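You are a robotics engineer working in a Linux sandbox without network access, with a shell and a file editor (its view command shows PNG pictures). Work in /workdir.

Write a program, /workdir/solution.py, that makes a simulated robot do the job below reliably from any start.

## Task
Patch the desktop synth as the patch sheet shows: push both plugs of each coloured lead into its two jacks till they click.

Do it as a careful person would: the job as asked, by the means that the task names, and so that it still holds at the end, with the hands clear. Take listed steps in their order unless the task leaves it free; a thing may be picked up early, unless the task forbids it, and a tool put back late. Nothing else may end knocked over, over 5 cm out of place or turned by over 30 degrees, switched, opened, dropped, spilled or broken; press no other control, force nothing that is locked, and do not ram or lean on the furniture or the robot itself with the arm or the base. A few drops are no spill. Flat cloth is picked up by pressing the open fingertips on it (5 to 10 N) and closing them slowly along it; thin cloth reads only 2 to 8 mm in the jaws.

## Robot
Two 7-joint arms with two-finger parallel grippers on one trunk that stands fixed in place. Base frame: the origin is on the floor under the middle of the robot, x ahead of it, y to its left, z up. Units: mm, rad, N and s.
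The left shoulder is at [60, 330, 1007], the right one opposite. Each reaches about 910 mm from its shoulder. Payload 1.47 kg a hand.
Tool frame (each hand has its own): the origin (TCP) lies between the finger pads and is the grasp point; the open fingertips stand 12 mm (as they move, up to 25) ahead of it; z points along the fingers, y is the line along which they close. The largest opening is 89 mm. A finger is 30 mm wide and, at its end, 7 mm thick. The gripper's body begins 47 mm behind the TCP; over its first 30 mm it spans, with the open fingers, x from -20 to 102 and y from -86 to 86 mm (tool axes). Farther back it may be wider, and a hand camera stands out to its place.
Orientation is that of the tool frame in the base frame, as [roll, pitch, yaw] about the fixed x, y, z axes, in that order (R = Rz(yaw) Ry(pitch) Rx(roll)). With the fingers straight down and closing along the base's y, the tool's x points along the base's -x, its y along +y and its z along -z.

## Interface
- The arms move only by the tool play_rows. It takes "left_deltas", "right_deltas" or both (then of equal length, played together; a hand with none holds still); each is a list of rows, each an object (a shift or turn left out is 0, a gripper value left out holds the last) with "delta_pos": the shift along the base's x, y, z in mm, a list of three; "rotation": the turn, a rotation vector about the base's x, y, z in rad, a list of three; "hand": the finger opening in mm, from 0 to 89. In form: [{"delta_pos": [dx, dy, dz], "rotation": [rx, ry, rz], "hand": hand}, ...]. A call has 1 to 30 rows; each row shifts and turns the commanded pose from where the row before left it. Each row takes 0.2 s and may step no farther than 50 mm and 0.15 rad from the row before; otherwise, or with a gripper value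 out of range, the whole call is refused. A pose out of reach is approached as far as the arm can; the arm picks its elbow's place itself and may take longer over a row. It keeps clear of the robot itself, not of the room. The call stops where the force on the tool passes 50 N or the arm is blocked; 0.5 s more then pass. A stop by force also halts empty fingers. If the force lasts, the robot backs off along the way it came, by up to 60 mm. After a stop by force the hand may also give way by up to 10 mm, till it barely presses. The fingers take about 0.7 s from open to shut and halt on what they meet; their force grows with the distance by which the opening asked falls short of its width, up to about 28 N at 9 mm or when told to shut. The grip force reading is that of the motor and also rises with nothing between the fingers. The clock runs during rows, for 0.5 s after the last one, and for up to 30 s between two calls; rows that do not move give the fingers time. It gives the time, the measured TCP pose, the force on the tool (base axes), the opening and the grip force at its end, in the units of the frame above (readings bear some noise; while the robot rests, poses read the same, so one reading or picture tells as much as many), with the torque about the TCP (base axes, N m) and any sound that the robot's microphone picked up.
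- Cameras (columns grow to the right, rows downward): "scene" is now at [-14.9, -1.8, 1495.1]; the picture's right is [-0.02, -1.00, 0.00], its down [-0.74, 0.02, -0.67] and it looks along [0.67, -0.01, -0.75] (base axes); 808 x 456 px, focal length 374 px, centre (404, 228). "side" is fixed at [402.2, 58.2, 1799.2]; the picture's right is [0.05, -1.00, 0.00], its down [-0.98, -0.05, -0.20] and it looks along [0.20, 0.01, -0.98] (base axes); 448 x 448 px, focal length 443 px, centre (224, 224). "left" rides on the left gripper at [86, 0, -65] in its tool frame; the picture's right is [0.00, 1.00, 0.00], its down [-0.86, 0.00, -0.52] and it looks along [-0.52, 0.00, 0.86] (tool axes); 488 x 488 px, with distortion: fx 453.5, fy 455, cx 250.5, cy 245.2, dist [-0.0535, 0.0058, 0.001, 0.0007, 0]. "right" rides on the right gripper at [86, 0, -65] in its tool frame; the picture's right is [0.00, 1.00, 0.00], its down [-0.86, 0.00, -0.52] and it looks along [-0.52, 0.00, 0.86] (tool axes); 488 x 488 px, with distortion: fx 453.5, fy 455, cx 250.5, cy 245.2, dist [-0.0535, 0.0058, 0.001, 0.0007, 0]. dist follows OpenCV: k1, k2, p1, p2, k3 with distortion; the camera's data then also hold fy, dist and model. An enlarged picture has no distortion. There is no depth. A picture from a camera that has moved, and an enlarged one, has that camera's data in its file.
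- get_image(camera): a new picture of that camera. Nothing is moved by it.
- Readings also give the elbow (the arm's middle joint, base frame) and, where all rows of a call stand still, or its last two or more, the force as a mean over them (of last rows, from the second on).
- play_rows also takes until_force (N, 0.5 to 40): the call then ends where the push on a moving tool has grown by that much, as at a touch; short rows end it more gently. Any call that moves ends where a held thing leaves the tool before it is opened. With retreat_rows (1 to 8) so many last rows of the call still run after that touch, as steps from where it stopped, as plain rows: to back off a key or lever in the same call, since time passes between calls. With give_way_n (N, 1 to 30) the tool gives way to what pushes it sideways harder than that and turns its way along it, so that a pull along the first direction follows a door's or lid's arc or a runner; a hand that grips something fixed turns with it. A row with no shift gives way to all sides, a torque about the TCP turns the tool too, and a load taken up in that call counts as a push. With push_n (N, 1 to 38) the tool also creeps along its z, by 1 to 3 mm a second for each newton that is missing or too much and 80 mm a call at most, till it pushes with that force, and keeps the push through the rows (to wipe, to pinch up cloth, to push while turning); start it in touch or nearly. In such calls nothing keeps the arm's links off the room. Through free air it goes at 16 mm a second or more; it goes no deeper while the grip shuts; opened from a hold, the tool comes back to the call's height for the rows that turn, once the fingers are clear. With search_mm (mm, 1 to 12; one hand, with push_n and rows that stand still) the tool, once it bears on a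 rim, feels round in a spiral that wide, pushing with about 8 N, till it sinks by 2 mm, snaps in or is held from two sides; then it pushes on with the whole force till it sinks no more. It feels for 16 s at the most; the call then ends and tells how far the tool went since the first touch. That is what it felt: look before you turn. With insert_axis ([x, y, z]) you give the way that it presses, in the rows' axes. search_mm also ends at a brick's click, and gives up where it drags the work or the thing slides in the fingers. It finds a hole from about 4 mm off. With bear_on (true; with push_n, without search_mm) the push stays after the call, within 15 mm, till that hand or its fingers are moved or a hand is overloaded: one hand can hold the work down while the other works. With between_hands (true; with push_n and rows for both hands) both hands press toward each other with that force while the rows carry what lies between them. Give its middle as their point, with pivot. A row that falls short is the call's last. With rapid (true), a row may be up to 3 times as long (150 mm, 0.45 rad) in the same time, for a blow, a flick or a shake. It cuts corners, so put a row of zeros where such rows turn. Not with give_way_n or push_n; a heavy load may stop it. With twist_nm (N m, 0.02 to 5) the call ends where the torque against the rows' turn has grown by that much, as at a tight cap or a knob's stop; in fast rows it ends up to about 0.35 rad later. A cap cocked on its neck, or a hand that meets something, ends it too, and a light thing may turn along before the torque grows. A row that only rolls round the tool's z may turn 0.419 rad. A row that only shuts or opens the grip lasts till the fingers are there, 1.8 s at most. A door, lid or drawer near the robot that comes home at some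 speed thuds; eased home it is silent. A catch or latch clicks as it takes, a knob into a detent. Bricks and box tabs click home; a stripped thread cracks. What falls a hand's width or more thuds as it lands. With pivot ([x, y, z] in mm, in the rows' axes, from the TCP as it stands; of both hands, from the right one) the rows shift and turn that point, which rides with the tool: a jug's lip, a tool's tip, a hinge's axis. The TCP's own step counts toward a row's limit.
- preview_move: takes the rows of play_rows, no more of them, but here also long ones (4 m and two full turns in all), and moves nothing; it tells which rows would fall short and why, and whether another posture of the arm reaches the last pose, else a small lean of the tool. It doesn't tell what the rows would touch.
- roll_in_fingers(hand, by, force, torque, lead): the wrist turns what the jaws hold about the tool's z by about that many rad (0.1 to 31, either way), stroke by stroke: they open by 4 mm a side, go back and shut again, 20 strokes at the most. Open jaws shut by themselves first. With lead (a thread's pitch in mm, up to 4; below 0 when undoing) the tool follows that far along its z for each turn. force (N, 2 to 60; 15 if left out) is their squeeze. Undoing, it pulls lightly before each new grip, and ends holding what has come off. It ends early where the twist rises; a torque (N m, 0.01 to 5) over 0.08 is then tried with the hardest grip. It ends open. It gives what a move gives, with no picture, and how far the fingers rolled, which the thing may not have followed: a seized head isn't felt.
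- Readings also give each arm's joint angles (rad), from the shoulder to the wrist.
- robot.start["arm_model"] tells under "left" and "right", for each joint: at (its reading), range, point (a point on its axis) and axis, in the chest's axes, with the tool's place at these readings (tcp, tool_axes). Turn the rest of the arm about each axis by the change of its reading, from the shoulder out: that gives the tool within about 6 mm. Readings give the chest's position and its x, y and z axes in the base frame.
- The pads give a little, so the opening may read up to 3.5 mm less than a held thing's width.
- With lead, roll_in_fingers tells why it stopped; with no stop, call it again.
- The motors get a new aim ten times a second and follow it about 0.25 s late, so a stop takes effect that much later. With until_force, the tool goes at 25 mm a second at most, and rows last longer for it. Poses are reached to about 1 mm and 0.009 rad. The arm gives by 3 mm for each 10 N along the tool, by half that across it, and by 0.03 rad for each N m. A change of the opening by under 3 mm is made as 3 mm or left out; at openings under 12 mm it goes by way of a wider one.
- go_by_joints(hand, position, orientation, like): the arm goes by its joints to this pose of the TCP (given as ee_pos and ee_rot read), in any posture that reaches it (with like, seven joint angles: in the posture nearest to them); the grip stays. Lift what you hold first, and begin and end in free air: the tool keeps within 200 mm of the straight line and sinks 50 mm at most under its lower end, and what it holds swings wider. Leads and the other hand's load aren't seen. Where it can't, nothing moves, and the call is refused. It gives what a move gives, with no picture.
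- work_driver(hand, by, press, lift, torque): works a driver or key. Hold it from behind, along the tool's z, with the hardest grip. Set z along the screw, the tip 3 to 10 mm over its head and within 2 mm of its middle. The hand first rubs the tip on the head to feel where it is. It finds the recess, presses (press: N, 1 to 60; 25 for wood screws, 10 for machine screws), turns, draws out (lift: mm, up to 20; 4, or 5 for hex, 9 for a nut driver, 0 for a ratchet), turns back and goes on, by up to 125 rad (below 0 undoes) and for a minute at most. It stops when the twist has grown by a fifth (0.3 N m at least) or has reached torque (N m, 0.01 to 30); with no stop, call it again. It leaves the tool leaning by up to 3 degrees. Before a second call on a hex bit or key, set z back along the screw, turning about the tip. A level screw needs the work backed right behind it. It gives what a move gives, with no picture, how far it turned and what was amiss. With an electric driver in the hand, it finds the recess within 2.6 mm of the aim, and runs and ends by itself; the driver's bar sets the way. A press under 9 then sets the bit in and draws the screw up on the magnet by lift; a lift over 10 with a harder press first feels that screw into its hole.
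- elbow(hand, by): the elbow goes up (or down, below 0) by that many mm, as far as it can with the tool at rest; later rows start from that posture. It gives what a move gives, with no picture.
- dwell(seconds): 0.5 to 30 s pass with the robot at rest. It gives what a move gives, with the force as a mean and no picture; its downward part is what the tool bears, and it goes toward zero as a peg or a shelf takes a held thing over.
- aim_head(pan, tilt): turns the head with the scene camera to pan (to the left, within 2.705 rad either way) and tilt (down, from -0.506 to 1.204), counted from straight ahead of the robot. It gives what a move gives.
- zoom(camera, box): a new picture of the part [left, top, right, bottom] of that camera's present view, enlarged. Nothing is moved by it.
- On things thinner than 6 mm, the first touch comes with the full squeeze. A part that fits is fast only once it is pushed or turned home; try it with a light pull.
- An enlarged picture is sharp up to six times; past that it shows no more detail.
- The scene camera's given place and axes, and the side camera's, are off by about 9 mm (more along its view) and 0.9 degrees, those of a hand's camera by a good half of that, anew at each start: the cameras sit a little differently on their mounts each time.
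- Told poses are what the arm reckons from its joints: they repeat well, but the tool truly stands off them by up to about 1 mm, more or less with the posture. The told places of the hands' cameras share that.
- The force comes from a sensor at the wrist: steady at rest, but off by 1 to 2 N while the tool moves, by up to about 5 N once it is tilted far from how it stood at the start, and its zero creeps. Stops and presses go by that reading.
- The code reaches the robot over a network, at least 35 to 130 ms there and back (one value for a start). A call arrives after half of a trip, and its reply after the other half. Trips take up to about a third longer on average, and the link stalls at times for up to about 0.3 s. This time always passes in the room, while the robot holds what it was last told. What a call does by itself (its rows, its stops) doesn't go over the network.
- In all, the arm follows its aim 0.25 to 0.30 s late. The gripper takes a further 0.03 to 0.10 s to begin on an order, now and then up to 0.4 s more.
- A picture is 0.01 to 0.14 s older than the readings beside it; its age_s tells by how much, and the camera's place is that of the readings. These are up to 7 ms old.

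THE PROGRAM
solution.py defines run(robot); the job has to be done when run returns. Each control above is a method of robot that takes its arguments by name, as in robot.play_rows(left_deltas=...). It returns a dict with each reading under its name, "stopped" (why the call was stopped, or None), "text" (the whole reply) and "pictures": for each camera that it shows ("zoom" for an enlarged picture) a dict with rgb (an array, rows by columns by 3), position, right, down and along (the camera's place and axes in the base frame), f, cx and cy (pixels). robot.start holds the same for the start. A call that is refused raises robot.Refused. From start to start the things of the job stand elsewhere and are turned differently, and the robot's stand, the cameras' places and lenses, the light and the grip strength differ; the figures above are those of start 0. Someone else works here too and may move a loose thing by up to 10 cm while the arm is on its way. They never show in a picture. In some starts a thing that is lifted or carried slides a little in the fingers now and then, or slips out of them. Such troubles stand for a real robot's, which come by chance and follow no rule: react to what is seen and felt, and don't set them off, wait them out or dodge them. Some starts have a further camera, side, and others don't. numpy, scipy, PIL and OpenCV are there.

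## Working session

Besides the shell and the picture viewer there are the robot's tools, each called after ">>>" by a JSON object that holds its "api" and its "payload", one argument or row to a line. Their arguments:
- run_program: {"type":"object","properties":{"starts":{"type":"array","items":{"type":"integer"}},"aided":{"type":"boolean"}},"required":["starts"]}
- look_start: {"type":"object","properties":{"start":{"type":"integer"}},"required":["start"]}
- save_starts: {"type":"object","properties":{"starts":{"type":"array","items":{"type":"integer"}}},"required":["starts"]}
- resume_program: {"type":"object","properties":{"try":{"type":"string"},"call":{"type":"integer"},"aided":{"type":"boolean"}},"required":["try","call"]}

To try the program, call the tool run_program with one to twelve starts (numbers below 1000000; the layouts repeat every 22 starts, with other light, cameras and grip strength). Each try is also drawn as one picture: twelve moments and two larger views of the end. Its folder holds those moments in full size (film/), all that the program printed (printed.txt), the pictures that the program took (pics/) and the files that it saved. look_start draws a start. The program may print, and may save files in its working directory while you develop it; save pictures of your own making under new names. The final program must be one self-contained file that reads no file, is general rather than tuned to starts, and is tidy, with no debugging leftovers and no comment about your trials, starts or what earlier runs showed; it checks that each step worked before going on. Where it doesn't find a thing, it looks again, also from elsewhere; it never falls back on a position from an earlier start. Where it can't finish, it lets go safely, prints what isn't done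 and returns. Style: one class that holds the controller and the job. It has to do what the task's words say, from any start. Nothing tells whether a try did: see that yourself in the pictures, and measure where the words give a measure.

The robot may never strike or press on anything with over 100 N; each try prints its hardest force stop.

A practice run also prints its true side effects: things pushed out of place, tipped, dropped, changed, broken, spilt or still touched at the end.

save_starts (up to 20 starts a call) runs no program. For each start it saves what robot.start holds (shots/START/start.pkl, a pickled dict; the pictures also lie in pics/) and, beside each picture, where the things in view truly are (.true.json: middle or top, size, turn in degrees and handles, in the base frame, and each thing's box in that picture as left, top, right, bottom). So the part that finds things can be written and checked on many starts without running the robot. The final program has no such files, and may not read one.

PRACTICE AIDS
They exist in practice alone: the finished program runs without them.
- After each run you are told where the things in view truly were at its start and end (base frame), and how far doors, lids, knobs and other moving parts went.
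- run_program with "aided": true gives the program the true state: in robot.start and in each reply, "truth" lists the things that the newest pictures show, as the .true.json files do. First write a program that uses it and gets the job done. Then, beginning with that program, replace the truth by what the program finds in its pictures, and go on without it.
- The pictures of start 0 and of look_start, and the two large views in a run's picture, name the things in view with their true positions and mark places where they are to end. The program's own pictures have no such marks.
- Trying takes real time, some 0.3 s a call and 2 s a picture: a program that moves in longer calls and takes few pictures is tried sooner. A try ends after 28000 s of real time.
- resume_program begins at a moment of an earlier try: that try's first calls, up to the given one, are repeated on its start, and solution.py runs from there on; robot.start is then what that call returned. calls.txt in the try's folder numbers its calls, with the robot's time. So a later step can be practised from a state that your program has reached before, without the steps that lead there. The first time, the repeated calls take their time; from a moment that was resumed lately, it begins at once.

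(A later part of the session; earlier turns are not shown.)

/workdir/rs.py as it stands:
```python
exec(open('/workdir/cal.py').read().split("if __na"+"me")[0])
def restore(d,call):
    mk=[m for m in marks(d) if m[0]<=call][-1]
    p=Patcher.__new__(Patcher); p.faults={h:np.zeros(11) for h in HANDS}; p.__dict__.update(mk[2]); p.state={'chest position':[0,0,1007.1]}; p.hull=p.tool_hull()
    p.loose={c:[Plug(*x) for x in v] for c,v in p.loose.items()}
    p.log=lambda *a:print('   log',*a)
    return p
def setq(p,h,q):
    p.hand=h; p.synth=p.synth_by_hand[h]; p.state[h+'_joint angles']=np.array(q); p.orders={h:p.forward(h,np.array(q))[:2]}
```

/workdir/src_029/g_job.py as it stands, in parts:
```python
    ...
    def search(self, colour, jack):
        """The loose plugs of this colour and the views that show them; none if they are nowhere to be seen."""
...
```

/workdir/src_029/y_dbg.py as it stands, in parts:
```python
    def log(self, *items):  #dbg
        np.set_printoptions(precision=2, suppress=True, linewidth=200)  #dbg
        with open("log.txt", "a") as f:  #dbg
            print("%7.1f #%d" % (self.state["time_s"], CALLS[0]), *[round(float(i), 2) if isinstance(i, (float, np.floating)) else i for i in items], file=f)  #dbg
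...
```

```bash
cd /workdir && ls -la runs/029_start68/pics | grep png | awk '{print $9}' | sed -n 95,135p | tr '\n' ' '; cat mont.py; cat pm.py; cat pic.py
```

```text
1131_scene.png 1133_scene.png 1135_scene.png 1136_scene.png 1137_zoom.png 113_right.png 1140_left.png 1143_left.png 1146_scene.png 1148_scene.png 1150_scene.png 1152_scene.png 1154_scene.png 1155_scene.png 1156_zoom.png 1159_left.png 1162_left.png 1165_scene.png 1167_scene.png 1169_scene.png 1171_scene.png 1173_scene.png 1174_scene.png 1175_zoom.png 1178_right.png 1181_right.png 1184_scene.png 1186_scene.png 1188_scene.png 1190_scene.png 1192_scene.png 1193_scene.png 1194_zoom.png 1197_right.png 1200_right.png 1203_scene.png 1205_scene.png 1207_scene.png 1209_scene.png 1211_scene.png 1212_scene.png import sys
from PIL import Image, ImageDraw
def mont(files,out,cols=3,scale=1.0):
    ims=[Image.open(f).convert('RGB') for f in files]
    ims=[m.resize((int(m.width*scale),int(m.height*scale)),Image.LANCZOS) for m in ims]
    w=max(m.width for m in ims); h=max(m.height for m in ims)
    cols=min(cols,len(ims)); rows=(len(ims)+cols-1)//cols
    W=Image.new('RGB',(w*cols,h*rows)); d=ImageDraw.Draw(W)
    for i,(m,f) in enumerate(zip(ims,files)):
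        W.paste(m,((i%cols)*w,(i//cols)*h)); d.text(((i%cols)*w+3,(i//cols)*h+3),f.split('/')[-1],fill=(255,255,0))
    W.save(out)
if __name__=='__main__':
    mont(sys.argv[4:],sys.argv[1],int(sys.argv[2]),float(sys.argv[3]))
"""pm.py DIR FIRST LAST : hand pictures in a range of calls, with the synth's outline"""
exec(open('/workdir/rs.py').read())
d=sys.argv[1]; a,b=int(sys.argv[2]),int(sys.argv[3]); fs=[]; C=int(os.environ.get('COLS',3)); S=float(os.environ.get('SC',0.9))
for n,kind,h,q,f in shots(d):
    if a<=n<=b:
        im=draw(lv(f),[],float(os.environ.get('G',0.7)))
        cv2.putText(im,f'{n} {h[0]}',(5,20),0,0.7,(255,255,0),2); fs.append(cv2.resize(im,None,fx=S,fy=S))
while len(fs)%C: fs.append(fs[0]*0)
Image.fromarray(np.vstack([np.hstack(fs[i:i+C]) for i in range(0,len(fs),C)])).save('v/a.png')
"""pic.py DIR CALL... : montage of the pictures taken at or just before/after these calls"""
import sys,glob,os,subprocess
d=sys.argv[1]
calls=[l.split() for l in open(d+'/calls.txt') if l[0].isdigit()]
pics=[f for f in sorted(glob.glob(d+'/pics/*.png'),key=lambda f:int(os.path.basename(f).split('_')[0])) if not os.path.basename(f).startswith('000')]
nums=[int(c[0]) for c in calls if c[3] in('get_image','zoom')]
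fs=[]
for a in sys.argv[2:]:
    n=int(a.strip('+z'))
    if a.endswith('z'): fs.append(next(f for k,f in zip(nums,pics) if k>=n and 'zoom' in f))
    else: fs.append([f for k,f in zip(nums,pics) if k<=n][-1])
print(fs)
subprocess.run(['python3','/workdir/mont.py','/workdir/v/a.png',os.environ.get('COLS','3'),os.environ.get('SC','0.9')]+fs)
```

```bash
cd /workdir && COLS=2 SC=1.3 python3 pic.py runs/029_start68 545 560 584z 592
```

```text
['runs/029_start68/pics/599_left.png', 'runs/029_start68/pics/613_left.png', 'runs/029_start68/pics/641_zoom.png', 'runs/029_start68/pics/647_right.png']
```

View /workdir/v/a.png

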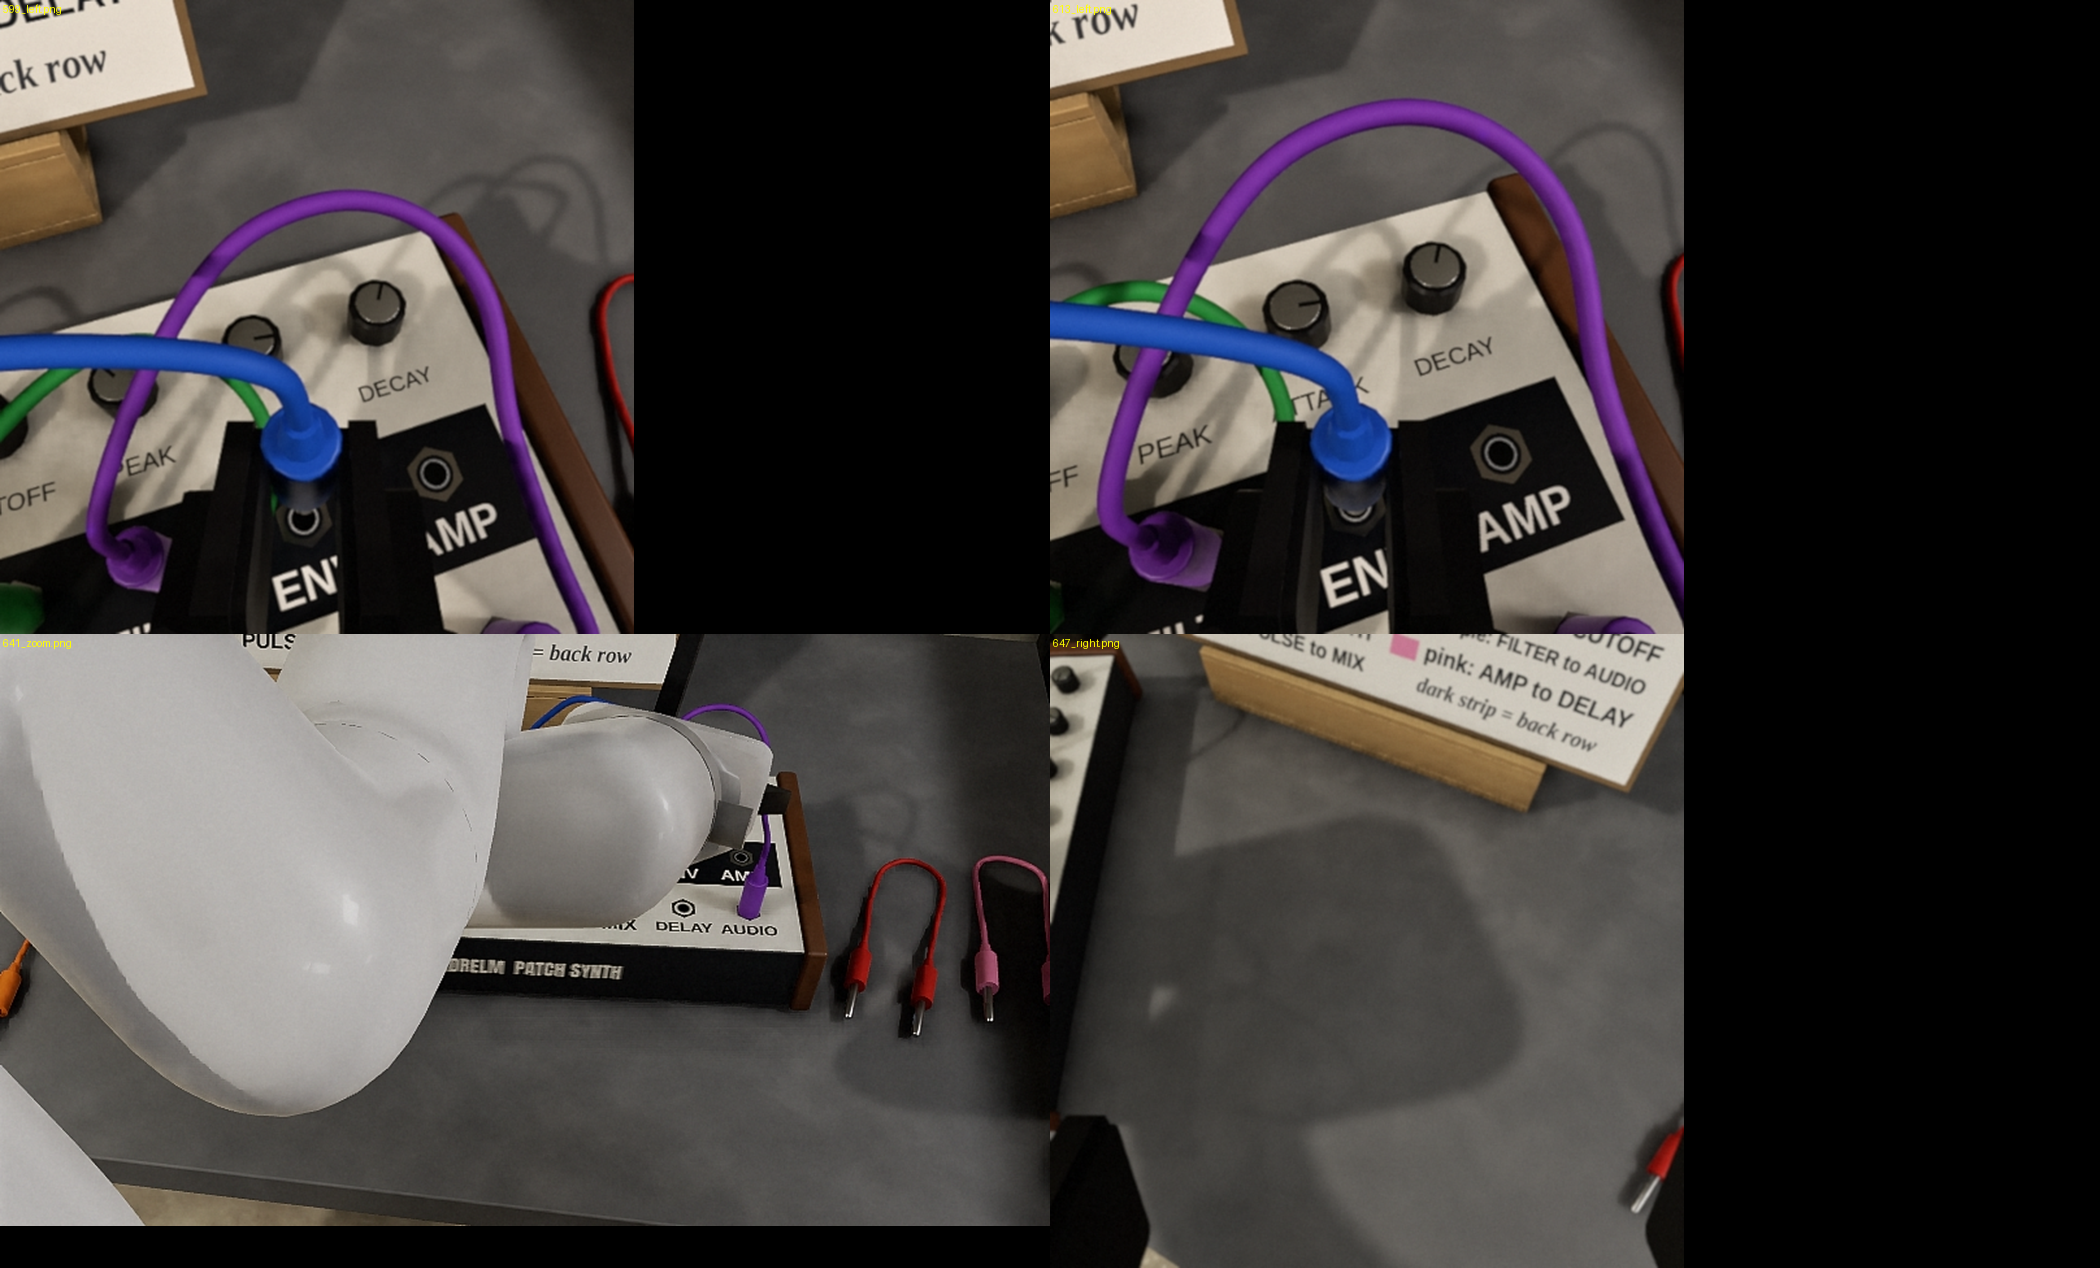

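```bash
cd /workdir && cat > ins.py <<'E'
import sys,re,glob
rows=[]
for d in sys.argv[1:]:
    L=open(d+'/log.txt').read().splitlines()
    cur=None; what=''
    for l in L:
        t=l.split()
        if len(t)<3: continue
        k=t[2]
        if k=='====': what=' '.join(t[3:5])
        if k=='hover': cur=dict(d=d[5:],what=what,n=t[1],ev=[]); rows.append(cur)
        if cur is None: continue
        if k=='====': cur=None; continue
        nums=re.findall(r'-?\d+\.?\d*',' '.join(t[3:]))
        if k=='gauge': cur['ev'].append('g%.1f'%float(nums[0]))
        if k=='sweep': cur['ev'].append('S'+nums[0])
        if k=='peck': cur['ev'].append('P(%s,%s)%.1f'%(nums[0],nums[1],float(nums[2])))
        if k=='press': cur['ev'].append('%.0f/%.0f'%(float(nums[0]),float(nums[3])))
        if k=='top': cur['ev'].append('T'+nums[0])
        if k=='SETBACK': cur['ev'].append('SETBACK '+' '.join(t[5:]))
        if 'heard' in l: cur['ev'].append('*'+re.search(r"heard: ([a-z, ]*)",l).group(1))
for r in rows: print(r['d'],r['n'],r['what'],' '.join(r['ev']))
E
python3 ins.py runs/026_* runs/029_* > v/ins.txt; wc -l v/ins.txt; grep -c " S[0-9]" v/ins.txt; echo; sed -n 1,8p v/ins.txt | cut -c1-200; echo; grep -E "T1[2-9]|T11\.[5-9]|SETBACK" v/ins.txt | cut -c1-330
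```

```text
342 v/ins.txt
38

026_start27 #94 purple 7 g-2.1 P(0.0,0.0)19.8 18/4 15/4 13/5 12/6 12/8 T8.0 12/4 12/7 10/9 10/12 6/11 4/12 *snap 1/11 -0/12
026_start27 #152 purple 13 g-0.1 P(0.0,0.0)19.4 17/5 14/4 13/6 13/6 13/10 11/8 T7.1 11/4 11/8 10/11 10/14 5/11 2/11 *snap -1/13 -1/15
026_start27 #214 yellow 1 g-2.0 P(0.0,0.0)19.9 20/4 19/6 19/9 15/8 12/9 12/10 12/11 T7.7 12/4 12/7 12/10 12/12 12/16 11/18 10/20 8/20 4/19 2/20 *snap -0/22 -0/25
026_start27 #279 yellow 10 g-1.6 P(0.0,0.0)20.4 20/5 19/6 18/9 16/10 14/11 13/11 13/12 13/15 12/15 12/16 T7.7 12/4 12/7 12/11 11/12 11/16 6/14 3/14 *snap 1/14 0/17
026_start27 #347 green 5 g-2.0 P(0.0,0.0)19.6 16/4 14/4 13/5 12/6 12/6 T7.7 11/4 11/7 10/10 10/13 5/10 3/11 *snap -0/11 -0/14
026_start27 #409 green 12 g-0.5 P(0.0,0.0)21.0 21/4 20/7 18/9 18/11 13/8 13/10 13/12 13/13 12/14 11/16 T7.7 12/4 12/7 12/11 12/14 11/18 10/19 4/16 2/17 *snap 0/18 0/21
026_start27 #481 orange 0 g-2.4 P(0.0,0.0)20.1 19/4 18/7 15/5 13/7 12/8 12/10 T7.7 12/5 12/9 12/13 11/16 10/20 4/14 *snap 0/14 -0/18
026_start27 #540 orange 9 g-1.6 P(0.0,0.0)20.2 20/3 19/6 17/8 15/8 13/9 12/10 12/12 11/14 T6.5 12/4 12/8 12/10 12/14 12/17 11/20 5/16 *snap 2/16 1/18

026_start27 #808 blue 14 g-1.1 S180 P(0.0,0.0)28.8 P(-1.5,0.0)28.5 P(-1.0,-1.5)29.6 P(-1.0,1.5)28.3 P(1.0,1.5)28.4 P(3.5,-0.5)29.8 P(-3.5,1.5)29.4 P(-0.5,3.0)27.5 P(1.0,4.0)29.9 P(-1.0,1.5)27.6 P(-1.0,2.0)28.6 P(0.5,1.5)28.2 P(-2.5,4.0)30.2 P(0.0,1.5)26.0 25/4 24/5 22/8 P(0.5,1.0)25.2 24/3 23/6 22/6 22/8 P(1.0,1.5)23.8 22/4 22/4
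026_start29 #596 blue 3 g-0.8 P(0.0,0.0)30.1 P(-1.5,0.0)29.9 P(-0.5,-1.5)29.1 P(1.5,-2.0)22.7 23/3 23/4 23/7 23/8 P(2.5,-2.5)29.3 P(1.0,-3.0)27.5 P(2.0,-1.0)22.8 23/3 23/4 23/6 23/7 SETBACK the plug slipped out of the fingers
026_start29 #677 blue 3 g21.9 g21.9 g1.6 S300 S0 S60 S120 S180 S240 P(0.0,0.0)33.0 P(-1.5,0.0)37.2 P(-0.5,-1.5)40.1 P(3.0,0.0)39.0 P(-5.5,0.0)25.7 25/-0 25/3 24/7 23/9 P(-6.0,0.0)22.8 23/-3 23/0 23/2 22/5 22/6 22/7 P(-6.0,1.0)21.8 21/0 21/4 21/8 20/10 17/9 14/7 2/-2 T0.0 SETBACK the plug did not click
026_start29 #1081 yellow 10 g0.7 S180 P(0.0,0.0)19.8 19/5 18/7 14/5 13/7 12/9 12/9 12/12 T6.7 12/5 13/10 12/12 12/14 12/17 11/21 11/23 4/18 4/22 3/25 2/26 2/30 2/34 2/35 1/39 1/41 4/6 SETBACK the plug did not click
026_start31 #149 purple 13 g0.6 P(0.0,0.0)29.7 P(-1.5,0.0)29.8 P(-0.5,-1.5)29.7 P(3.0,0.0)29.2 P(1.5,-1.0)29.4 P(1.5,2.0)29.4 P(-6.0,0.0)28.4 P(-5.0,2.0)28.2 P(-7.5,2.0)27.8 P(-6.5,3.5)27.7 P(-6.5,2.0)27.6 P(-8.0,3.5)26.4 26/4 26/6 25/7 P(-9.0,2.5)24.4 24/4 23/6 23/7 P(-9.0,3.5)21.5 21/3 21/6 19/7 18/9 15/9 13/11 11/12 9/12 6/13
026_start32 #804 orange 9 g-1.0 P(0.0,0.0)20.6 20/5 19/6 16/6 13/6 12/10 12/12 12/15 11/17 T6.8 11/4 11/7 11/10 11/13 11/16 11/19 11/21 10/23 3/19 3/23 2/26 3/29 *snap -1/27 -1/31 SETBACK the hand is caught in a cord
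026_start37 #997 pink 15 g-0.4 S120 S240 P(0.0,0.0)28.9 P(-1.5,0.0)27.0 25/0 21/0 20/1 19/2 17/4 15/5 12/5 12/6 T6.8 12/4 12/7 12/10 11/13 9/12 5/13 3/14 3/17 3/20 3/23 2/26 2/29 2/32 2/35 2/38 1/40 2/3 SETBACK the plug did not click
029_start68 #545 blue 14 g-0.8 S120 P(0.0,0.0)24.0 23/4 22/6 21/7 21/8 21/6 20/8 20/11 18/14 18/16 T14.0 T14.0 T13.3 SETBACK the plug did not click
029_start80 #999 orange 9 g1.0 P(0.0,0.0)19.9 19/5 17/6 14/6 12/7 12/8 12/9 T8.0 11/4 11/8 11/10 11/14 10/16 6/14 3/13 *snap -1/13 -1/16 SETBACK the hand is caught in a cord
029_start83 #807 pink 15 g-0.6 P(0.0,0.0)19.3 19/5 18/5 14/5 13/7 12/7 11/9 T6.8 12/4 12/7 11/10 7/9 5/9 4/14 4/16 4/20 3/24 2/26 2/29 2/32 2/35 2/39 2/42 2/42 SETBACK the plug did not click
029_start83 #884 pink 15 g0.3 P(0.0,0.0)19.2 16/2 13/3 12/4 10/7 9/8 6/8 4/10 4/14 3/17 T7.2 4/6 4/10 4/12 4/17 3/20 3/22 2/26 2/30 2/34 2/36 2/40 2/41 2/43 SETBACK the plug did not click
029_start83 #961 pink 15 g0.9 P(0.0,0.0)20.3 17/3 14/3 12/4 11/6 10/9 6/9 5/9 4/13 3/16 T7.2 4/5 4/8 4/12 4/16 3/19 3/23 3/25 3/29 2/32 2/36 1/39 1/41 1/42 1/44 SETBACK the plug did not click
029_start83 #1516 blue 14 g2.3 g-1.4 S150 S210 S330 P(0.0,0.0)29.6 P(-1.5,0.0)31.0 P(1.5,0.0)29.3 P(1.0,-1.5)29.5 P(3.5,-0.5)28.9 P(2.5,1.5)29.3 P(6.0,0.5)27.6 P(6.5,-1.0)24.7 23/4 23/8 P(7.5,-1.0)23.9 23/5 23/8 P(7.0,-2.0)23.4 23/4 23/7 23/10 23/5 23/10 23/14 23/18 T2.8 24/6 23/9 23/12 22/14 21/16 19/17 17/18 15/20 14/22 13/24 
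029_start84 #814 pink 6 g-0.7 P(0.0,0.0)30.1 P(-1.5,0.0)29.9 P(-1.0,-1.5)29.6 P(3.5,0.0)29.7 P(-5.5,0.0)28.4 P(-5.0,-2.0)28.4 P(-7.0,-1.5)27.7 P(-7.5,0.0)27.4 P(-7.5,-1.0)27.3 P(-9.0,-0.5)26.8 27/5 27/9 P(-8.5,-2.0)26.6 27/5 20/0 T0.0 SETBACK the plug did not click
029_start87 #689 pink 15 g-0.1 S120 S240 P(0.0,0.0)28.9 P(-1.5,0.0)29.7 P(2.0,0.0)27.4 P(2.0,-1.5)28.2 P(3.0,1.0)28.2 P(3.5,-0.5)27.9 P(1.5,1.0)20.3 20/5 20/7 19/10 18/12 12/7 12/10 12/12 T6.8 13/6 13/9 13/13 12/15 11/19 11/20 11/24 3/19 3/23 3/27 2/28 2/31 2/35 2/39 1/40 1/42 1/43 SETBACK the plug did not click
```

```bash
cd /workdir && grep -E " S[0-9]|P\(.*P\(" v/ins.txt | sed -E 's/ T.*\*snap.*/ T..snap/' | cut -c1-210; echo; awk '{print $3,$4}' v/ins.txt | sort | uniq -c | sort -k3n
```

```text
026_start27 #671 pink 15 g-0.7 S180 P(0.0,0.0)20.4 20/4 19/6 18/8 14/6 13/7 13/8 13/9 12/10 11/12 T..snap
026_start27 #808 blue 14 g-1.1 S180 P(0.0,0.0)28.8 P(-1.5,0.0)28.5 P(-1.0,-1.5)29.6 P(-1.0,1.5)28.3 P(1.0,1.5)28.4 P(3.5,-0.5)29.8 P(-3.5,1.5)29.4 P(-0.5,3.0)27.5 P(1.0,4.0)29.9 P(-1.0,1.5)27.6 P(-1.0,2.0)28.6 
026_start27 #1179 red 8 g-1.6 S150 P(0.0,0.0)20.0 20/3 19/5 19/9 15/7 13/8 13/10 13/13 12/12 11/13 T..snap
026_start28 #92 green 5 g0.1 P(0.0,0.0)28.4 P(-1.5,0.0)29.5 P(1.5,0.0)28.4 P(1.0,-1.5)20.2 19/4 16/4 13/5 12/7 11/9 11/12 10/15 6/12 2/13 *snap 0/14 0/16
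026_start28 #278 purple 13 g-0.9 S180 P(0.0,0.0)21.5 21/4 19/6 16/6 13/6 13/8 12/10 T..snap
026_start28 #345 orange 0 g-2.5 P(0.0,0.0)28.4 P(-1.5,0.0)28.6 P(0.0,-1.5)20.0 18/4 14/4 13/5 13/5 12/7 12/8 T..snap
026_start28 #410 orange 9 g-2.0 P(0.0,0.0)28.1 P(-1.5,0.0)30.1 P(1.5,0.0)23.5 22/2 20/3 20/3 17/4 14/4 12/5 12/6 T..snap
026_start28 #507 yellow 1 g-1.6 P(0.0,0.0)27.9 P(-1.5,0.0)19.7 18/4 16/4 13/5 12/7 12/9 10/12 6/11 4/11 *snap 1/11 -0/13
026_start28 #813 pink 15 g-0.5 S300 P(0.0,0.0)28.6 P(-1.5,0.0)20.1 19/5 18/7 15/7 12/8 12/11 11/14 10/16 T..snap
026_start28 #909 red 2 g-0.4 P(0.0,0.0)29.1 P(-1.5,0.0)19.4 18/5 16/4 13/5 12/8 11/11 11/14 6/12 3/11 *snap 1/11 0/15
026_start28 #964 red 8 g0.3 S180 P(0.0,0.0)28.7 P(-1.5,0.0)28.4 P(-1.0,-1.5)28.3 P(3.5,0.0)29.8 P(-3.0,-1.0)28.9 P(-1.5,1.5)25.1 23/3 21/3 20/4 20/5 19/7 17/8 16/11 16/15 15/16 T..snap
026_start29 #208 green 5 g-0.7 P(0.0,0.0)28.9 P(-1.5,0.0)19.9 19/5 16/5 13/5 12/7 12/8 T..snap
026_start29 #271 green 12 g0.1 P(0.0,0.0)28.8 P(-1.5,0.0)20.1 19/4 18/7 15/6 13/9 13/10 13/11 13/12 12/14 11/14 T..snap
026_start29 #340 orange 0 g-0.4 P(0.0,0.0)28.3 P(-1.5,0.0)28.4 P(-0.5,-1.5)28.3 P(3.0,0.0)30.1 P(-2.0,-1.5)19.7 18/5 15/4 12/5 12/8 11/11 10/14 6/11 4/12 *snap 1/13 -0/15
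026_start29 #596 blue 3 g-0.8 P(0.0,0.0)30.1 P(-1.5,0.0)29.9 P(-0.5,-1.5)29.1 P(1.5,-2.0)22.7 23/3 23/4 23/7 23/8 P(2.5,-2.5)29.3 P(1.0,-3.0)27.5 P(2.0,-1.0)22.8 23/3 23/4 23/6 23/7 SETBACK the plug slipped out
026_start29 #677 blue 3 g21.9 g21.9 g1.6 S300 S0 S60 S120 S180 S240 P(0.0,0.0)33.0 P(-1.5,0.0)37.2 P(-0.5,-1.5)40.1 P(3.0,0.0)39.0 P(-5.5,0.0)25.7 25/-0 25/3 24/7 23/9 P(-6.0,0.0)22.8 23/-3 23/0 23/2 22/5 22/6 
026_start29 #893 blue 3 g-0.0 P(0.0,0.0)28.3 P(-1.5,0.0)20.2 19/5 17/7 14/6 13/6 13/10 13/12 12/12 T..snap
026_start29 #1019 yellow 1 g-0.8 P(0.0,0.0)28.1 P(-1.5,0.0)20.1 18/4 16/4 13/5 12/6 12/6 T..snap
026_start29 #1081 yellow 10 g0.7 S180 P(0.0,0.0)19.8 19/5 18/7 14/5 13/7 12/9 12/9 12/12 T6.7 12/5 13/10 12/12 12/14 12/17 11/21 11/23 4/18 4/22 3/25 2/26 2/30 2/34 2/35 1/39 1/41 4/6 SETBACK the plug did not c
026_start29 #1164 yellow 10 g0.9 P(0.0,0.0)29.0 P(-1.5,0.0)29.9 P(1.5,0.0)25.4 23/0 21/1 20/1 20/4 19/5 18/9 13/6 13/9 13/13 11/14 10/17 T..snap
026_start29 #1317 pink 15 g0.3 S210 P(0.0,0.0)20.0 19/5 16/4 14/6 13/7 13/9 12/10 11/10 T..snap
026_start30 #278 green 12 g-0.7 P(0.0,0.0)28.4 P(-1.5,0.0)29.5 P(1.5,0.0)28.6 P(0.5,-1.5)29.4 P(0.5,1.5)19.5 19/5 16/4 13/5 13/6 12/8 12/9 T..snap
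026_start30 #532 orange 9 g0.4 P(0.0,0.0)28.6 P(-1.5,0.0)29.5 P(1.5,0.0)20.0 19/5 18/7 14/5 13/8 13/12 11/14 11/16 T..snap
026_start30 #764 pink 6 g-0.8 P(0.0,0.0)28.8 P(-1.5,0.0)20.1 19/5 17/6 14/7 12/8 12/9 12/12 T..snap
026_start31 #149 purple 13 g0.6 P(0.0,0.0)29.7 P(-1.5,0.0)29.8 P(-0.5,-1.5)29.7 P(3.0,0.0)29.2 P(1.5,-1.0)29.4 P(1.5,2.0)29.4 P(-6.0,0.0)28.4 P(-5.0,2.0)28.2 P(-7.5,2.0)27.8 P(-6.5,3.5)27.7 P(-6.5,2.0)27.6 P(-8
026_start31 #308 purple 13 g-0.2 P(0.0,0.0)28.4 P(-1.5,0.0)29.6 P(1.5,0.0)26.9 24/0 21/0 20/4 18/7 15/4 13/6 13/8 11/9 T..snap
026_start31 #378 yellow 1 g-2.7 P(0.0,0.0)29.8 P(-1.5,0.0)29.9 P(-0.5,-1.5)28.9 P(1.5,-1.5)30.5 P(-2.0,-2.5)22.3 21/1 20/3 19/6 17/7 14/7 13/10 12/12 12/14 T..snap
026_start31 #451 yellow 10 g-0.2 P(0.0,0.0)27.9 P(-1.5,0.0)29.5 P(1.5,0.0)28.1 P(1.0,-1.5)20.5 19/6 18/10 14/6 13/10 13/11 13/15 12/14 T..snap
026_start31 #523 green 5 g0.8 P(0.0,0.0)28.6 P(-1.5,0.0)28.0 P(-1.0,-1.5)19.9 17/5 15/5 13/7 12/9 12/9 T..snap
026_start31 #586 green 12 g-0.2 P(0.0,0.0)29.9 P(-1.5,0.0)29.7 P(-0.5,-1.5)29.9 P(3.0,0.0)28.1 P(3.0,1.5)29.8 P(3.0,-2.0)20.4 20/5 19/8 18/11 14/7 13/8 13/10 13/12 12/14 T..snap
026_start31 #756 pink 15 g-0.2 P(0.0,0.0)28.2 P(-1.5,0.0)29.8 P(1.5,0.0)29.0 P(0.5,-1.5)21.2 20/2 18/6 16/6 14/7 12/8 12/9 12/10 T..snap
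026_start31 #920 blue 14 g-0.4 S210 P(0.0,0.0)29.1 P(-1.5,0.0)29.9 P(2.0,0.0)26.7 25/2 21/1 20/4 19/7 18/10 16/11 13/10 13/13 13/14 13/15 T..snap
026_start31 #1054 orange 9 g-0.8 S210 P(0.0,0.0)28.6 P(-1.5,0.0)29.8 P(1.5,0.0)23.6 22/1 20/1 18/4 16/5 14/6 13/7 13/10 12/11 T..snap
026_start31 #1155 red 2 g-2.7 P(0.0,0.0)30.1 P(-1.5,0.0)30.0 P(-0.5,-1.5)30.1 P(3.0,0.0)29.9 P(-5.5,0.0)26.8 24/1 21/2 19/4 17/4 13/3 12/6 12/8 11/9 T..snap
026_start31 #1227 red 8 g-0.2 S210 S330 P(0.0,0.0)20.6 20/6 19/8 16/8 12/8 12/11 10/15 T..snap
026_start32 #96 purple 7 g-1.4 P(0.0,0.0)28.2 P(-1.5,0.0)20.4 19/5 16/4 13/6 13/7 12/9 12/9 T..snap
026_start32 #400 green 12 g-1.2 P(0.0,0.0)27.8 P(-1.5,0.0)28.4 P(2.0,0.0)24.1 21/0 20/2 19/4 18/6 15/7 13/7 13/9 13/10 11/11 T..snap
026_start32 #601 blue 3 g0.1 P(0.0,0.0)28.1 P(-1.5,0.0)20.7 19/6 18/7 15/8 14/10 12/10 11/12 10/14 10/16 T..snap
026_start32 #669 blue 14 g-1.1 P(0.0,0.0)27.6 P(-1.5,0.0)19.7 18/5 17/5 14/5 13/7 13/8 12/9 T..snap
026_start33 #278 yellow 10 g-1.6 P(0.0,0.0)27.4 P(-1.5,0.0)29.2 P(1.5,0.0)29.3 P(0.0,-1.5)20.1 19/5 17/6 15/7 12/9 12/9 T..snap
026_start33 #348 green 5 g0.1 P(0.0,0.0)28.3 P(-1.5,0.0)20.6 19/2 19/5 18/7 13/6 12/9 12/12 11/14 10/17 T..snap
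026_start33 #483 blue 3 g-2.2 P(0.0,0.0)28.5 P(-1.5,0.0)28.3 P(-0.5,-1.5)28.1 P(3.5,0.0)29.9 P(-2.0,-1.5)20.2 19/5 18/8 14/6 13/7 12/9 12/10 12/12 T..snap
026_start33 #692 red 8 g-1.1 P(0.0,0.0)27.5 P(-1.5,0.0)29.6 P(1.5,0.0)28.7 P(0.5,-1.5)19.7 19/6 18/8 13/6 12/7 12/8 12/10 T..snap
026_start33 #767 orange 0 g-2.3 P(0.0,0.0)28.9 P(-1.5,0.0)29.6 P(2.0,0.0)29.6 P(0.0,-1.5)19.6 18/5 15/4 13/5 12/7 12/9 T..snap
026_start33 #834 orange 9 g-2.0 P(0.0,0.0)28.0 P(-1.5,0.0)28.1 P(-0.5,-1.5)20.0 20/5 19/7 18/9 15/9 13/10 13/12 12/13 12/16 T..snap
026_start34 #274 yellow 10 g-1.4 P(0.0,0.0)27.2 P(-1.5,0.0)29.6 P(1.5,0.0)19.7 19/4 15/4 13/6 13/6 13/7 13/9 12/11 11/11 T..snap
026_start34 #603 red 2 g-1.8 P(0.0,0.0)28.2 P(-1.5,0.0)20.7 20/4 18/6 16/5 13/6 13/7 12/9 T..snap
026_start34 #733 orange 0 g-0.3 P(0.0,0.0)28.5 P(-1.5,0.0)20.0 19/4 18/5 16/7 15/10 11/10 T..snap
026_start34 #794 orange 9 g0.5 S240 P(0.0,0.0)20.9 21/6 20/8 19/10 19/13 18/16 T..snap
026_start34 #952 blue 14 g-1.1 S240 S0 P(0.0,0.0)20.6 20/4 19/6 18/8 16/10 14/11 13/12 13/14 13/16 T..snap
026_start34 #1126 blue 14 g-0.8 P(0.0,0.0)27.4 P(-1.5,0.0)28.1 P(2.0,0.0)19.3 18/4 17/5 13/4 12/7 11/10 11/12 10/15 6/14 4/15 3/17 T..snap
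026_start35 #92 purple 7 g-2.0 P(0.0,0.0)28.6 P(-1.5,0.0)20.1 19/5 18/6 13/5 13/7 12/8 12/10 T..snap
026_start35 #157 purple 13 g-0.7 P(0.0,0.0)28.7 P(-1.5,0.0)28.6 P(-0.5,-1.5)29.4 P(-0.5,1.5)20.3 19/5 15/4 13/5 12/7 12/8 12/10 T..snap
026_start35 #583 orange 0 g0.4 P(0.0,0.0)29.1 P(-1.5,0.0)20.1 19/6 16/6 13/6 13/9 12/13 11/17 T..snap
026_start35 #716 red 2 g-0.5 P(0.0,0.0)29.8 P(-1.5,0.0)28.9 P(-1.5,-1.5)29.9 P(-2.0,1.5)28.5 P(-3.5,0.5)20.1 19/6 17/6 13/6 13/8 12/11 11/15 11/17 T..snap
026_start35 #1185 blue 3 g0.5 P(0.0,0.0)29.5 P(-1.5,0.0)19.9 19/7 18/9 13/5 12/6 12/8 12/10 T..snap
026_start37 #586 orange 0 g-0.2 P(0.0,0.0)28.8 P(-1.5,0.0)28.4 P(-1.0,-1.5)28.8 P(3.5,0.0)29.9 P(-1.5,1.5)19.7 19/5 16/5 14/6 13/8 12/11 11/13 11/16 T..snap
026_start37 #761 blue 3 g-2.1 P(0.0,0.0)30.4 P(-1.5,0.0)30.2 P(-0.5,-1.5)30.2 P(3.5,0.0)30.1 P(-5.5,0.0)20.4 20/6 17/6 13/6 13/8 12/9 12/9 12/12 12/13 T..snap
026_start37 #836 blue 14 g-1.0 P(0.0,0.0)28.3 P(-1.5,0.0)28.8 P(2.0,0.0)20.0 19/5 17/7 16/7 13/8 12/10 12/11 12/12 T..snap
026_start37 #997 pink 15 g-0.4 S120 S240 P(0.0,0.0)28.9 P(-1.5,0.0)27.0 25/0 21/0 20/1 19/2 17/4 15/5 12/5 12/6 T6.8 12/4 12/7 12/10 11/13 9/12 5/13 3/14 3/17 3/20 3/23 2/26 2/29 2/32 2/35 2/38 1/40 2/3 SETBACK
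026_start39 #155 purple 13 g0.2 P(0.0,0.0)30.2 P(-1.5,0.0)30.2 P(-0.5,-1.5)30.1 P(3.0,0.0)27.3 P(3.5,1.0)21.2 21/5 20/6 18/9 14/7 13/8 13/10 13/12 13/14 11/12 T..snap
026_start39 #355 green 5 g-1.9 P(0.0,0.0)22.4 22/2 22/4 22/5 22/6 22/8 P(-1.5,0.0)22.1 22/2 22/5 22/6 22/7 22/4 22/6 22/9 22/12 21/15 T..snap
026_start39 #502 red 2 g-0.8 P(0.0,0.0)29.3 P(-1.5,0.0)30.2 P(1.5,0.0)21.2 21/4 21/8 20/9 15/8 12/9 12/9 12/12 11/12 T..snap
026_start39 #777 pink 6 g-1.3 P(0.0,0.0)28.6 P(-1.5,0.0)19.8 18/4 15/4 12/4 12/7 T..snap
026_start39 #839 pink 15 g0.2 S240 P(0.0,0.0)20.0 18/4 17/5 15/6 13/7 12/8 12/11 11/10 T..snap
026_start39 #940 blue 3 g-0.5 P(0.0,0.0)28.7 P(-1.5,0.0)29.0 P(0.0,-1.5)29.4 P(1.0,1.5)19.4 18/3 14/3 13/4 11/7 10/10 7/9 4/9 *snap 1/10 0/12
026_start42 #519 pink 15 g0.3 S120 P(0.0,0.0)19.9 18/5 16/5 13/5 13/7 13/7 13/10 12/12 T..snap
026_start42 #653 red 8 g0.0 P(0.0,0.0)28.9 P(-1.5,0.0)29.7 P(2.0,0.0)20.7 21/6 20/9 19/11 18/13 14/12 12/12 12/14 12/15 T..snap
026_start42 #945 orange 9 g0.2 S240 S0 P(0.0,0.0)30.3 P(-1.5,0.0)29.5 P(-1.5,-1.5)29.6 P(-3.5,0.0)29.4 P(4.0,0.0)27.8 P(3.5,-1.5)28.2 P(5.5,-1.0)29.3 P(3.0,1.0)20.7 19/3 19/5 18/8 15/8 14/9 12/12 11/13 11/17 T.
029_start66 #219 yellow 1 g-2.0 P(0.0,0.0)28.2 P(-1.5,0.0)19.9 19/4 17/4 14/4 13/6 13/7 13/9 12/8 T..snap
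029_start66 #285 yellow 10 g-2.2 P(0.0,0.0)28.0 P(-1.5,0.0)29.5 P(1.5,0.0)20.2 19/6 18/8 14/7 12/8 12/9 12/11 T..snap
029_start66 #629 pink 6 g-1.2 P(0.0,0.0)28.2 P(-1.5,0.0)20.4 19/6 16/6 13/6 12/8 12/11 11/14 10/18 T..snap
029_start66 #693 pink 15 g-0.8 S240 P(0.0,0.0)20.5 19/3 17/3 13/4 13/3 12/5 12/6 11/8 T..snap
029_start67 #92 green 5 g-0.5 P(0.0,0.0)28.8 P(-1.5,0.0)20.1 19/5 18/7 14/6 13/8 12/11 11/14 11/16 T..snap
029_start67 #537 orange 9 g0.1 P(0.0,0.0)29.1 P(-1.5,0.0)19.9 19/4 17/5 14/6 13/7 12/8 12/9 11/11 T..snap
029_start67 #670 red 8 g-0.5 S0 P(0.0,0.0)20.2 19/6 19/7 15/7 14/7 13/9 13/11 12/11 12/13 12/14 T..snap
029_start67 #794 blue 14 g0.2 S120 P(0.0,0.0)23.5 22/3 21/4 20/4 20/5 19/7 19/10 18/12 13/10 13/11 13/13 12/13 12/15 T..snap
029_start67 #931 pink 15 g-1.3 P(0.0,0.0)27.3 P(-1.5,0.0)29.9 P(1.5,0.0)20.4 19/5 17/6 15/7 13/8 12/10 12/11 T..snap
029_start68 #268 green 12 g-1.0 P(0.0,0.0)28.4 P(-1.5,0.0)28.7 P(0.0,-1.5)28.3 P(2.5,0.0)28.2 P(-5.5,0.0)29.6 P(1.0,1.5)28.5 P(1.5,-1.0)20.8 21/4 20/6 19/9 18/11 14/9 14/12 13/12 13/14 13/15 13/18 T..snap
029_start68 #545 blue 14 g-0.8 S120 P(0.0,0.0)24.0 23/4 22/6 21/7 21/8 21/6 20/8 20/11 18/14 18/16 T14.0 T14.0 T13.3 SETBACK the plug did not click
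029_start69 #154 purple 13 g-1.4 P(0.0,0.0)29.0 P(-1.5,0.0)28.7 P(-1.0,-1.5)30.2 P(-1.0,1.5)20.2 17/4 15/4 13/5 12/6 12/8 T..snap
029_start69 #226 green 5 g-0.3 P(0.0,0.0)29.6 P(-1.5,0.0)29.9 P(0.0,-1.5)28.1 P(1.5,-2.0)29.6 P(-1.0,-2.5)27.9 P(-1.0,-3.5)27.9 P(-2.5,-3.0)29.0 P(0.0,-3.5)29.6 P(-1.0,-2.0)29.1 P(4.0,1.0)30.1 P(-6.0,0.0)29.8 P
029_start69 #521 yellow 1 g-0.4 P(0.0,0.0)27.1 P(-1.5,0.0)20.4 19/4 16/4 13/4 12/6 12/9 10/12 10/15 4/10 *snap 1/10 -0/12
029_start69 #646 blue 3 g-0.1 P(0.0,0.0)28.3 P(-1.5,0.0)29.5 P(1.5,0.0)27.9 P(1.5,-1.5)27.7 P(3.0,-0.5)28.1 P(2.0,1.5)29.1 P(1.0,-2.0)20.8 21/5 20/7 19/8 19/12 11/5 T..snap
029_start69 #724 blue 14 g0.7 S60 P(0.0,0.0)29.3 P(-1.5,0.0)21.3 20/2 18/5 16/6 13/6 12/8 12/9 T..snap
029_start69 #795 orange 0 g-2.5 P(0.0,0.0)29.3 P(-1.5,0.0)29.9 P(2.0,0.0)21.9 22/6 20/7 19/9 13/5 13/8 13/10 13/11 12/13 12/13 12/15 T..snap
029_start69 #865 orange 9 g1.4 P(0.0,0.0)28.3 P(-1.5,0.0)29.5 P(1.5,0.0)27.4 P(2.0,-1.5)20.9 21/4 20/6 18/7 17/10 14/10 14/12 12/12 12/12 11/13 T..snap
029_start69 #1020 pink 15 g-1.0 S180 S300 S0 P(0.0,0.0)20.0 19/6 18/8 13/6 13/7 13/8 13/11 12/11 12/13 T..snap
029_start70 #223 green 5 g-2.5 P(0.0,0.0)28.6 P(-1.5,0.0)29.3 P(2.0,0.0)29.6 P(0.0,-1.5)29.6 P(0.0,1.5)20.1 20/4 19/7 18/10 16/10 12/8 12/10 T..snap
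029_start70 #424 yellow 10 g0.4 P(0.0,0.0)28.4 P(-1.5,0.0)28.7 P(0.0,-1.5)29.4 P(0.5,1.5)20.7 20/4 19/7 19/9 18/12 14/10 12/11 11/11 T..snap
029_start70 #497 orange 0 g-1.3 P(0.0,0.0)28.0 P(-1.5,0.0)28.5 P(2.0,0.0)29.5 P(-0.5,-1.5)29.5 P(-0.5,1.5)20.0 19/6 15/6 13/6 12/8 12/8 12/11 T..snap
029_start70 #570 orange 9 g-0.2 P(0.0,0.0)28.9 P(-1.5,0.0)20.0 18/5 17/6 14/6 13/7 12/9 12/10 T..snap
029_start70 #640 red 2 g-1.9 P(0.0,0.0)28.1 P(-1.5,0.0)20.7 19/4 16/6 14/5 12/6 12/7 11/9 T..snap
029_start70 #707 red 8 g-0.5 S240 P(0.0,0.0)27.3 P(-1.5,0.0)30.2 P(1.5,0.0)29.8 P(0.0,-1.5)30.0 P(0.0,1.5)28.5 P(0.5,1.5)21.1 20/3 18/5 16/6 14/7 13/8 12/10 12/10 12/11 T..snap
029_start70 #926 blue 3 g-1.5 P(0.0,0.0)28.4 P(-1.5,0.0)28.6 P(0.0,-1.5)30.1 P(-0.5,1.5)27.6 P(1.0,1.5)27.2 P(0.0,2.5)20.3 19/6 14/4 13/5 12/9 12/11 11/14 10/17 T..snap
029_start71 #411 green 12 g-0.4 P(0.0,0.0)28.2 P(-1.5,0.0)29.7 P(1.5,0.0)28.5 P(1.0,-1.5)28.5 P(1.0,1.5)28.4 P(3.0,0.0)29.1 P(-6.0,0.0)28.7 P(7.5,0.0)29.6 P(-4.0,3.5)30.0 P(-0.5,-3.5)30.3 P(0.0,3.0)30.1 P(3.5,-
029_start71 #709 blue 14 g-1.8 S180 S240 P(0.0,0.0)26.1 26/4 24/6 22/6 21/6 P(-1.5,0.0)28.3 P(1.5,0.0)22.2 21/3 21/4 21/6 20/8 20/10 19/12 18/14 17/17 T..snap
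029_start71 #982 orange 9 g-1.2 S120 P(0.0,0.0)19.5 18/5 15/4 13/4 12/6 T..snap
029_start80 #151 purple 13 g-1.8 P(0.0,0.0)28.1 P(-1.5,0.0)28.8 P(2.0,0.0)19.9 19/5 18/8 13/5 13/6 12/8 12/9 12/12 T..snap
029_start80 #282 green 12 g-1.5 P(0.0,0.0)28.3 P(-1.5,0.0)19.9 18/5 16/5 14/7 14/8 14/10 13/11 12/12 11/12 T..snap
029_start80 #480 red 2 g-1.5 P(0.0,0.0)28.0 P(-1.5,0.0)20.5 18/5 18/6 14/6 12/6 12/7 T..snap
029_start80 #676 pink 15 g-1.3 S240 P(0.0,0.0)19.7 19/4 18/6 13/5 13/5 13/7 12/9 T..snap
029_start80 #778 blue 3 g-1.3 P(0.0,0.0)29.0 P(-1.5,0.0)29.1 P(-0.5,-1.5)30.1 P(-0.5,1.5)28.8 P(1.5,1.0)30.0 P(-2.5,1.5)20.8 20/4 20/6 19/8 14/6 13/8 13/10 13/11 12/12 T..snap
029_start80 #858 blue 14 g0.5 S180 P(0.0,0.0)23.4 22/1 20/2 20/4 19/6 19/8 18/10 15/10 14/12 13/13 13/15 13/16 T..snap
029_start80 #932 orange 0 g0.5 P(0.0,0.0)29.4 P(-1.5,0.0)28.1 P(-3.0,0.0)20.6 20/4 19/7 17/9 15/9 15/13 12/14 11/16 T..snap
029_start82 #266 green 12 g0.2 P(0.0,0.0)27.6 P(-1.5,0.0)27.1 P(-1.0,-1.5)28.1 P(-1.0,1.5)27.1 P(-3.5,1.0)30.0 P(0.5,1.0)28.4 P(-0.5,0.0)20.1 20/5 19/7 16/7 15/8 13/10 13/12 13/13 12/14 12/15 T..snap
029_start82 #350 yellow 1 g-2.2 P(0.0,0.0)28.4 P(-1.5,0.0)19.6 18/4 14/3 13/5 12/6 T..snap
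029_start82 #485 red 2 g0.2 P(0.0,0.0)28.9 P(-1.5,0.0)19.7 18/4 14/3 12/5 11/7 10/10 6/8 4/8 *snap 0/9 -0/12
029_start82 #895 pink 6 g-0.9 P(0.0,0.0)27.9 P(-1.5,0.0)19.7 18/4 15/4 12/4 11/8 10/10 8/10 5/10 2/11 *snap 0/13 -0/16
029_start82 #950 pink 15 g0.2 S300 P(0.0,0.0)29.2 P(-1.5,0.0)19.9 17/3 15/4 12/4 12/6 12/7 T..snap
029_start83 #215 yellow 1 g-1.3 P(0.0,0.0)28.6 P(-1.5,0.0)20.3 19/5 19/8 13/5 13/7 13/8 12/10 12/11 11/12 T..snap
029_start83 #408 green 12 g-0.3 P(0.0,0.0)27.1 P(-1.5,0.0)27.9 P(2.0,0.0)19.8 18/4 16/5 14/6 13/7 12/7 T..snap
029_start83 #541 red 8 g-0.1 P(0.0,0.0)28.2 P(-1.5,0.0)30.0 P(1.5,0.0)20.8 21/5 20/7 18/10 15/8 13/10 13/12 13/13 13/14 11/14 T..snap
029_start83 #674 orange 9 g-1.0 S240 P(0.0,0.0)28.9 P(-1.5,0.0)29.8 P(1.5,0.0)20.5 20/4 19/6 19/8 16/9 14/10 13/12 13/15 13/18 T..snap
029_start83 #1124 blue 3 g-1.3 P(0.0,0.0)30.2 P(-1.5,0.0)30.0 P(-0.5,-1.5)29.8 P(3.5,0.0)30.0 P(-5.5,0.0)19.9 19/4 18/6 15/5 13/8 12/10 11/12 10/16 T..snap
029_start83 #1516 blue 14 g2.3 g-1.4 S150 S210 S330 P(0.0,0.0)29.6 P(-1.5,0.0)31.0 P(1.5,0.0)29.3 P(1.0,-1.5)29.5 P(3.5,-0.5)28.9 P(2.5,1.5)29.3 P(6.0,0.5)27.6 P(6.5,-1.0)24.7 23/4 23/8 P(7.5,-1.0)23.9 23/5 23/
029_start84 #92 green 5 g0.8 P(0.0,0.0)28.1 P(-1.5,0.0)29.0 P(1.5,0.0)29.3 P(0.0,-1.5)20.1 19/6 18/8 13/5 12/7 12/12 11/14 11/16 T..snap
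029_start84 #165 green 12 g-0.1 P(0.0,0.0)27.6 P(-1.5,0.0)29.5 P(1.5,0.0)28.4 P(0.5,-1.5)19.4 18/4 15/4 13/4 13/6 11/7 T..snap
029_start84 #370 purple 7 g0.2 P(0.0,0.0)28.5 P(-1.5,0.0)19.5 19/5 16/4 13/4 12/5 12/6 12/9 T..snap
029_start84 #432 purple 13 g-0.4 S180 S240 S120 P(0.0,0.0)19.2 16/3 13/3 12/4 T..snap
029_start84 #494 blue 3 g0.1 P(0.0,0.0)29.1 P(-1.5,0.0)28.2 P(-1.5,-1.5)19.4 17/4 14/3 13/4 12/5 T..snap
029_start84 #557 blue 14 g-0.2 P(0.0,0.0)29.6 P(-1.5,0.0)28.8 P(-1.5,-1.5)29.4 P(-3.0,1.0)29.9 P(3.5,0.0)29.5 P(-7.0,-0.5)29.5 P(7.5,0.0)31.6 P(0.5,2.5)29.9 P(1.5,-2.5)24.7 24/4 22/4 21/5 21/4 20/7 19/9 19/11 1
029_start84 #680 red 2 g1.1 P(0.0,0.0)28.9 P(-1.5,0.0)20.3 19/5 17/6 13/6 13/8 11/11 11/14 10/17 T..snap
029_start84 #814 pink 6 g-0.7 P(0.0,0.0)30.1 P(-1.5,0.0)29.9 P(-1.0,-1.5)29.6 P(3.5,0.0)29.7 P(-5.5,0.0)28.4 P(-5.0,-2.0)28.4 P(-7.0,-1.5)27.7 P(-7.5,0.0)27.4 P(-7.5,-1.0)27.3 P(-9.0,-0.5)26.8 27/5 27/9 P(-8.5,
029_start84 #935 pink 6 g-0.2 P(0.0,0.0)27.6 P(-1.5,0.0)29.8 P(1.5,0.0)28.6 P(0.5,-1.5)28.4 P(1.0,1.5)21.0 20/6 18/8 14/6 13/6 13/9 11/8 T..snap
029_start84 #1200 orange 9 g0.0 P(0.0,0.0)28.1 P(-1.5,0.0)28.2 P(-0.5,-1.5)20.2 19/3 17/4 14/4 14/5 13/6 12/7 T..snap
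029_start84 #1472 pink 15 g1.1 S210 S270 S330 P(0.0,0.0)30.2 P(-1.5,0.0)29.4 P(-1.5,-1.5)30.1 P(-3.0,1.0)30.0 P(3.5,0.0)28.5 P(3.0,2.0)20.9 20/4 20/5 19/8 18/10 13/8 13/9 13/10 13/13 13/14 12/14 T..snap
029_start85 #526 green 12 g-0.5 P(0.0,0.0)28.2 P(-1.5,0.0)25.4 23/1 21/1 20/2 19/4 16/5 14/6 13/6 12/8 12/9 T..snap
029_start85 #774 blue 14 g-0.5 S180 P(0.0,0.0)19.6 18/4 15/4 12/5 12/6 T..snap
029_start87 #216 green 5 g-2.3 P(0.0,0.0)28.4 P(-1.5,0.0)28.7 P(0.0,-1.5)29.6 P(0.0,1.5)19.7 19/3 18/5 14/4 12/4 12/6 T..snap
029_start87 #412 purple 13 g-0.1 S180 S240 P(0.0,0.0)19.3 19/4 18/7 14/5 13/5 12/7 12/10 T..snap
029_start87 #480 orange 0 g-1.9 P(0.0,0.0)28.7 P(-1.5,0.0)29.5 P(2.0,0.0)30.1 P(0.0,-1.5)29.8 P(0.0,1.5)20.3 19/5 16/5 14/7 13/7 13/10 12/10 12/11 12/14 T..snap
029_start87 #689 pink 15 g-0.1 S120 S240 P(0.0,0.0)28.9 P(-1.5,0.0)29.7 P(2.0,0.0)27.4 P(2.0,-1.5)28.2 P(3.0,1.0)28.2 P(3.5,-0.5)27.9 P(1.5,1.0)20.3 20/5 20/7 19/10 18/12 12/7 12/10 12/12 T6.8 13/6 13/9 13/13 1
029_start87 #1070 blue 14 g-1.0 S150 S210 P(0.0,0.0)19.8 19/4 18/6 17/9 15/11 14/12 13/14 12/16 T..snap

     23 orange 0
     24 yellow 1
     23 red 2
     27 blue 3
     24 green 5
     24 pink 6
     24 purple 7
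     23 red 8
     23 orange 9
     25 yellow 10
     24 green 12
     25 purple 13
     25 blue 14
     28 pink 15
```

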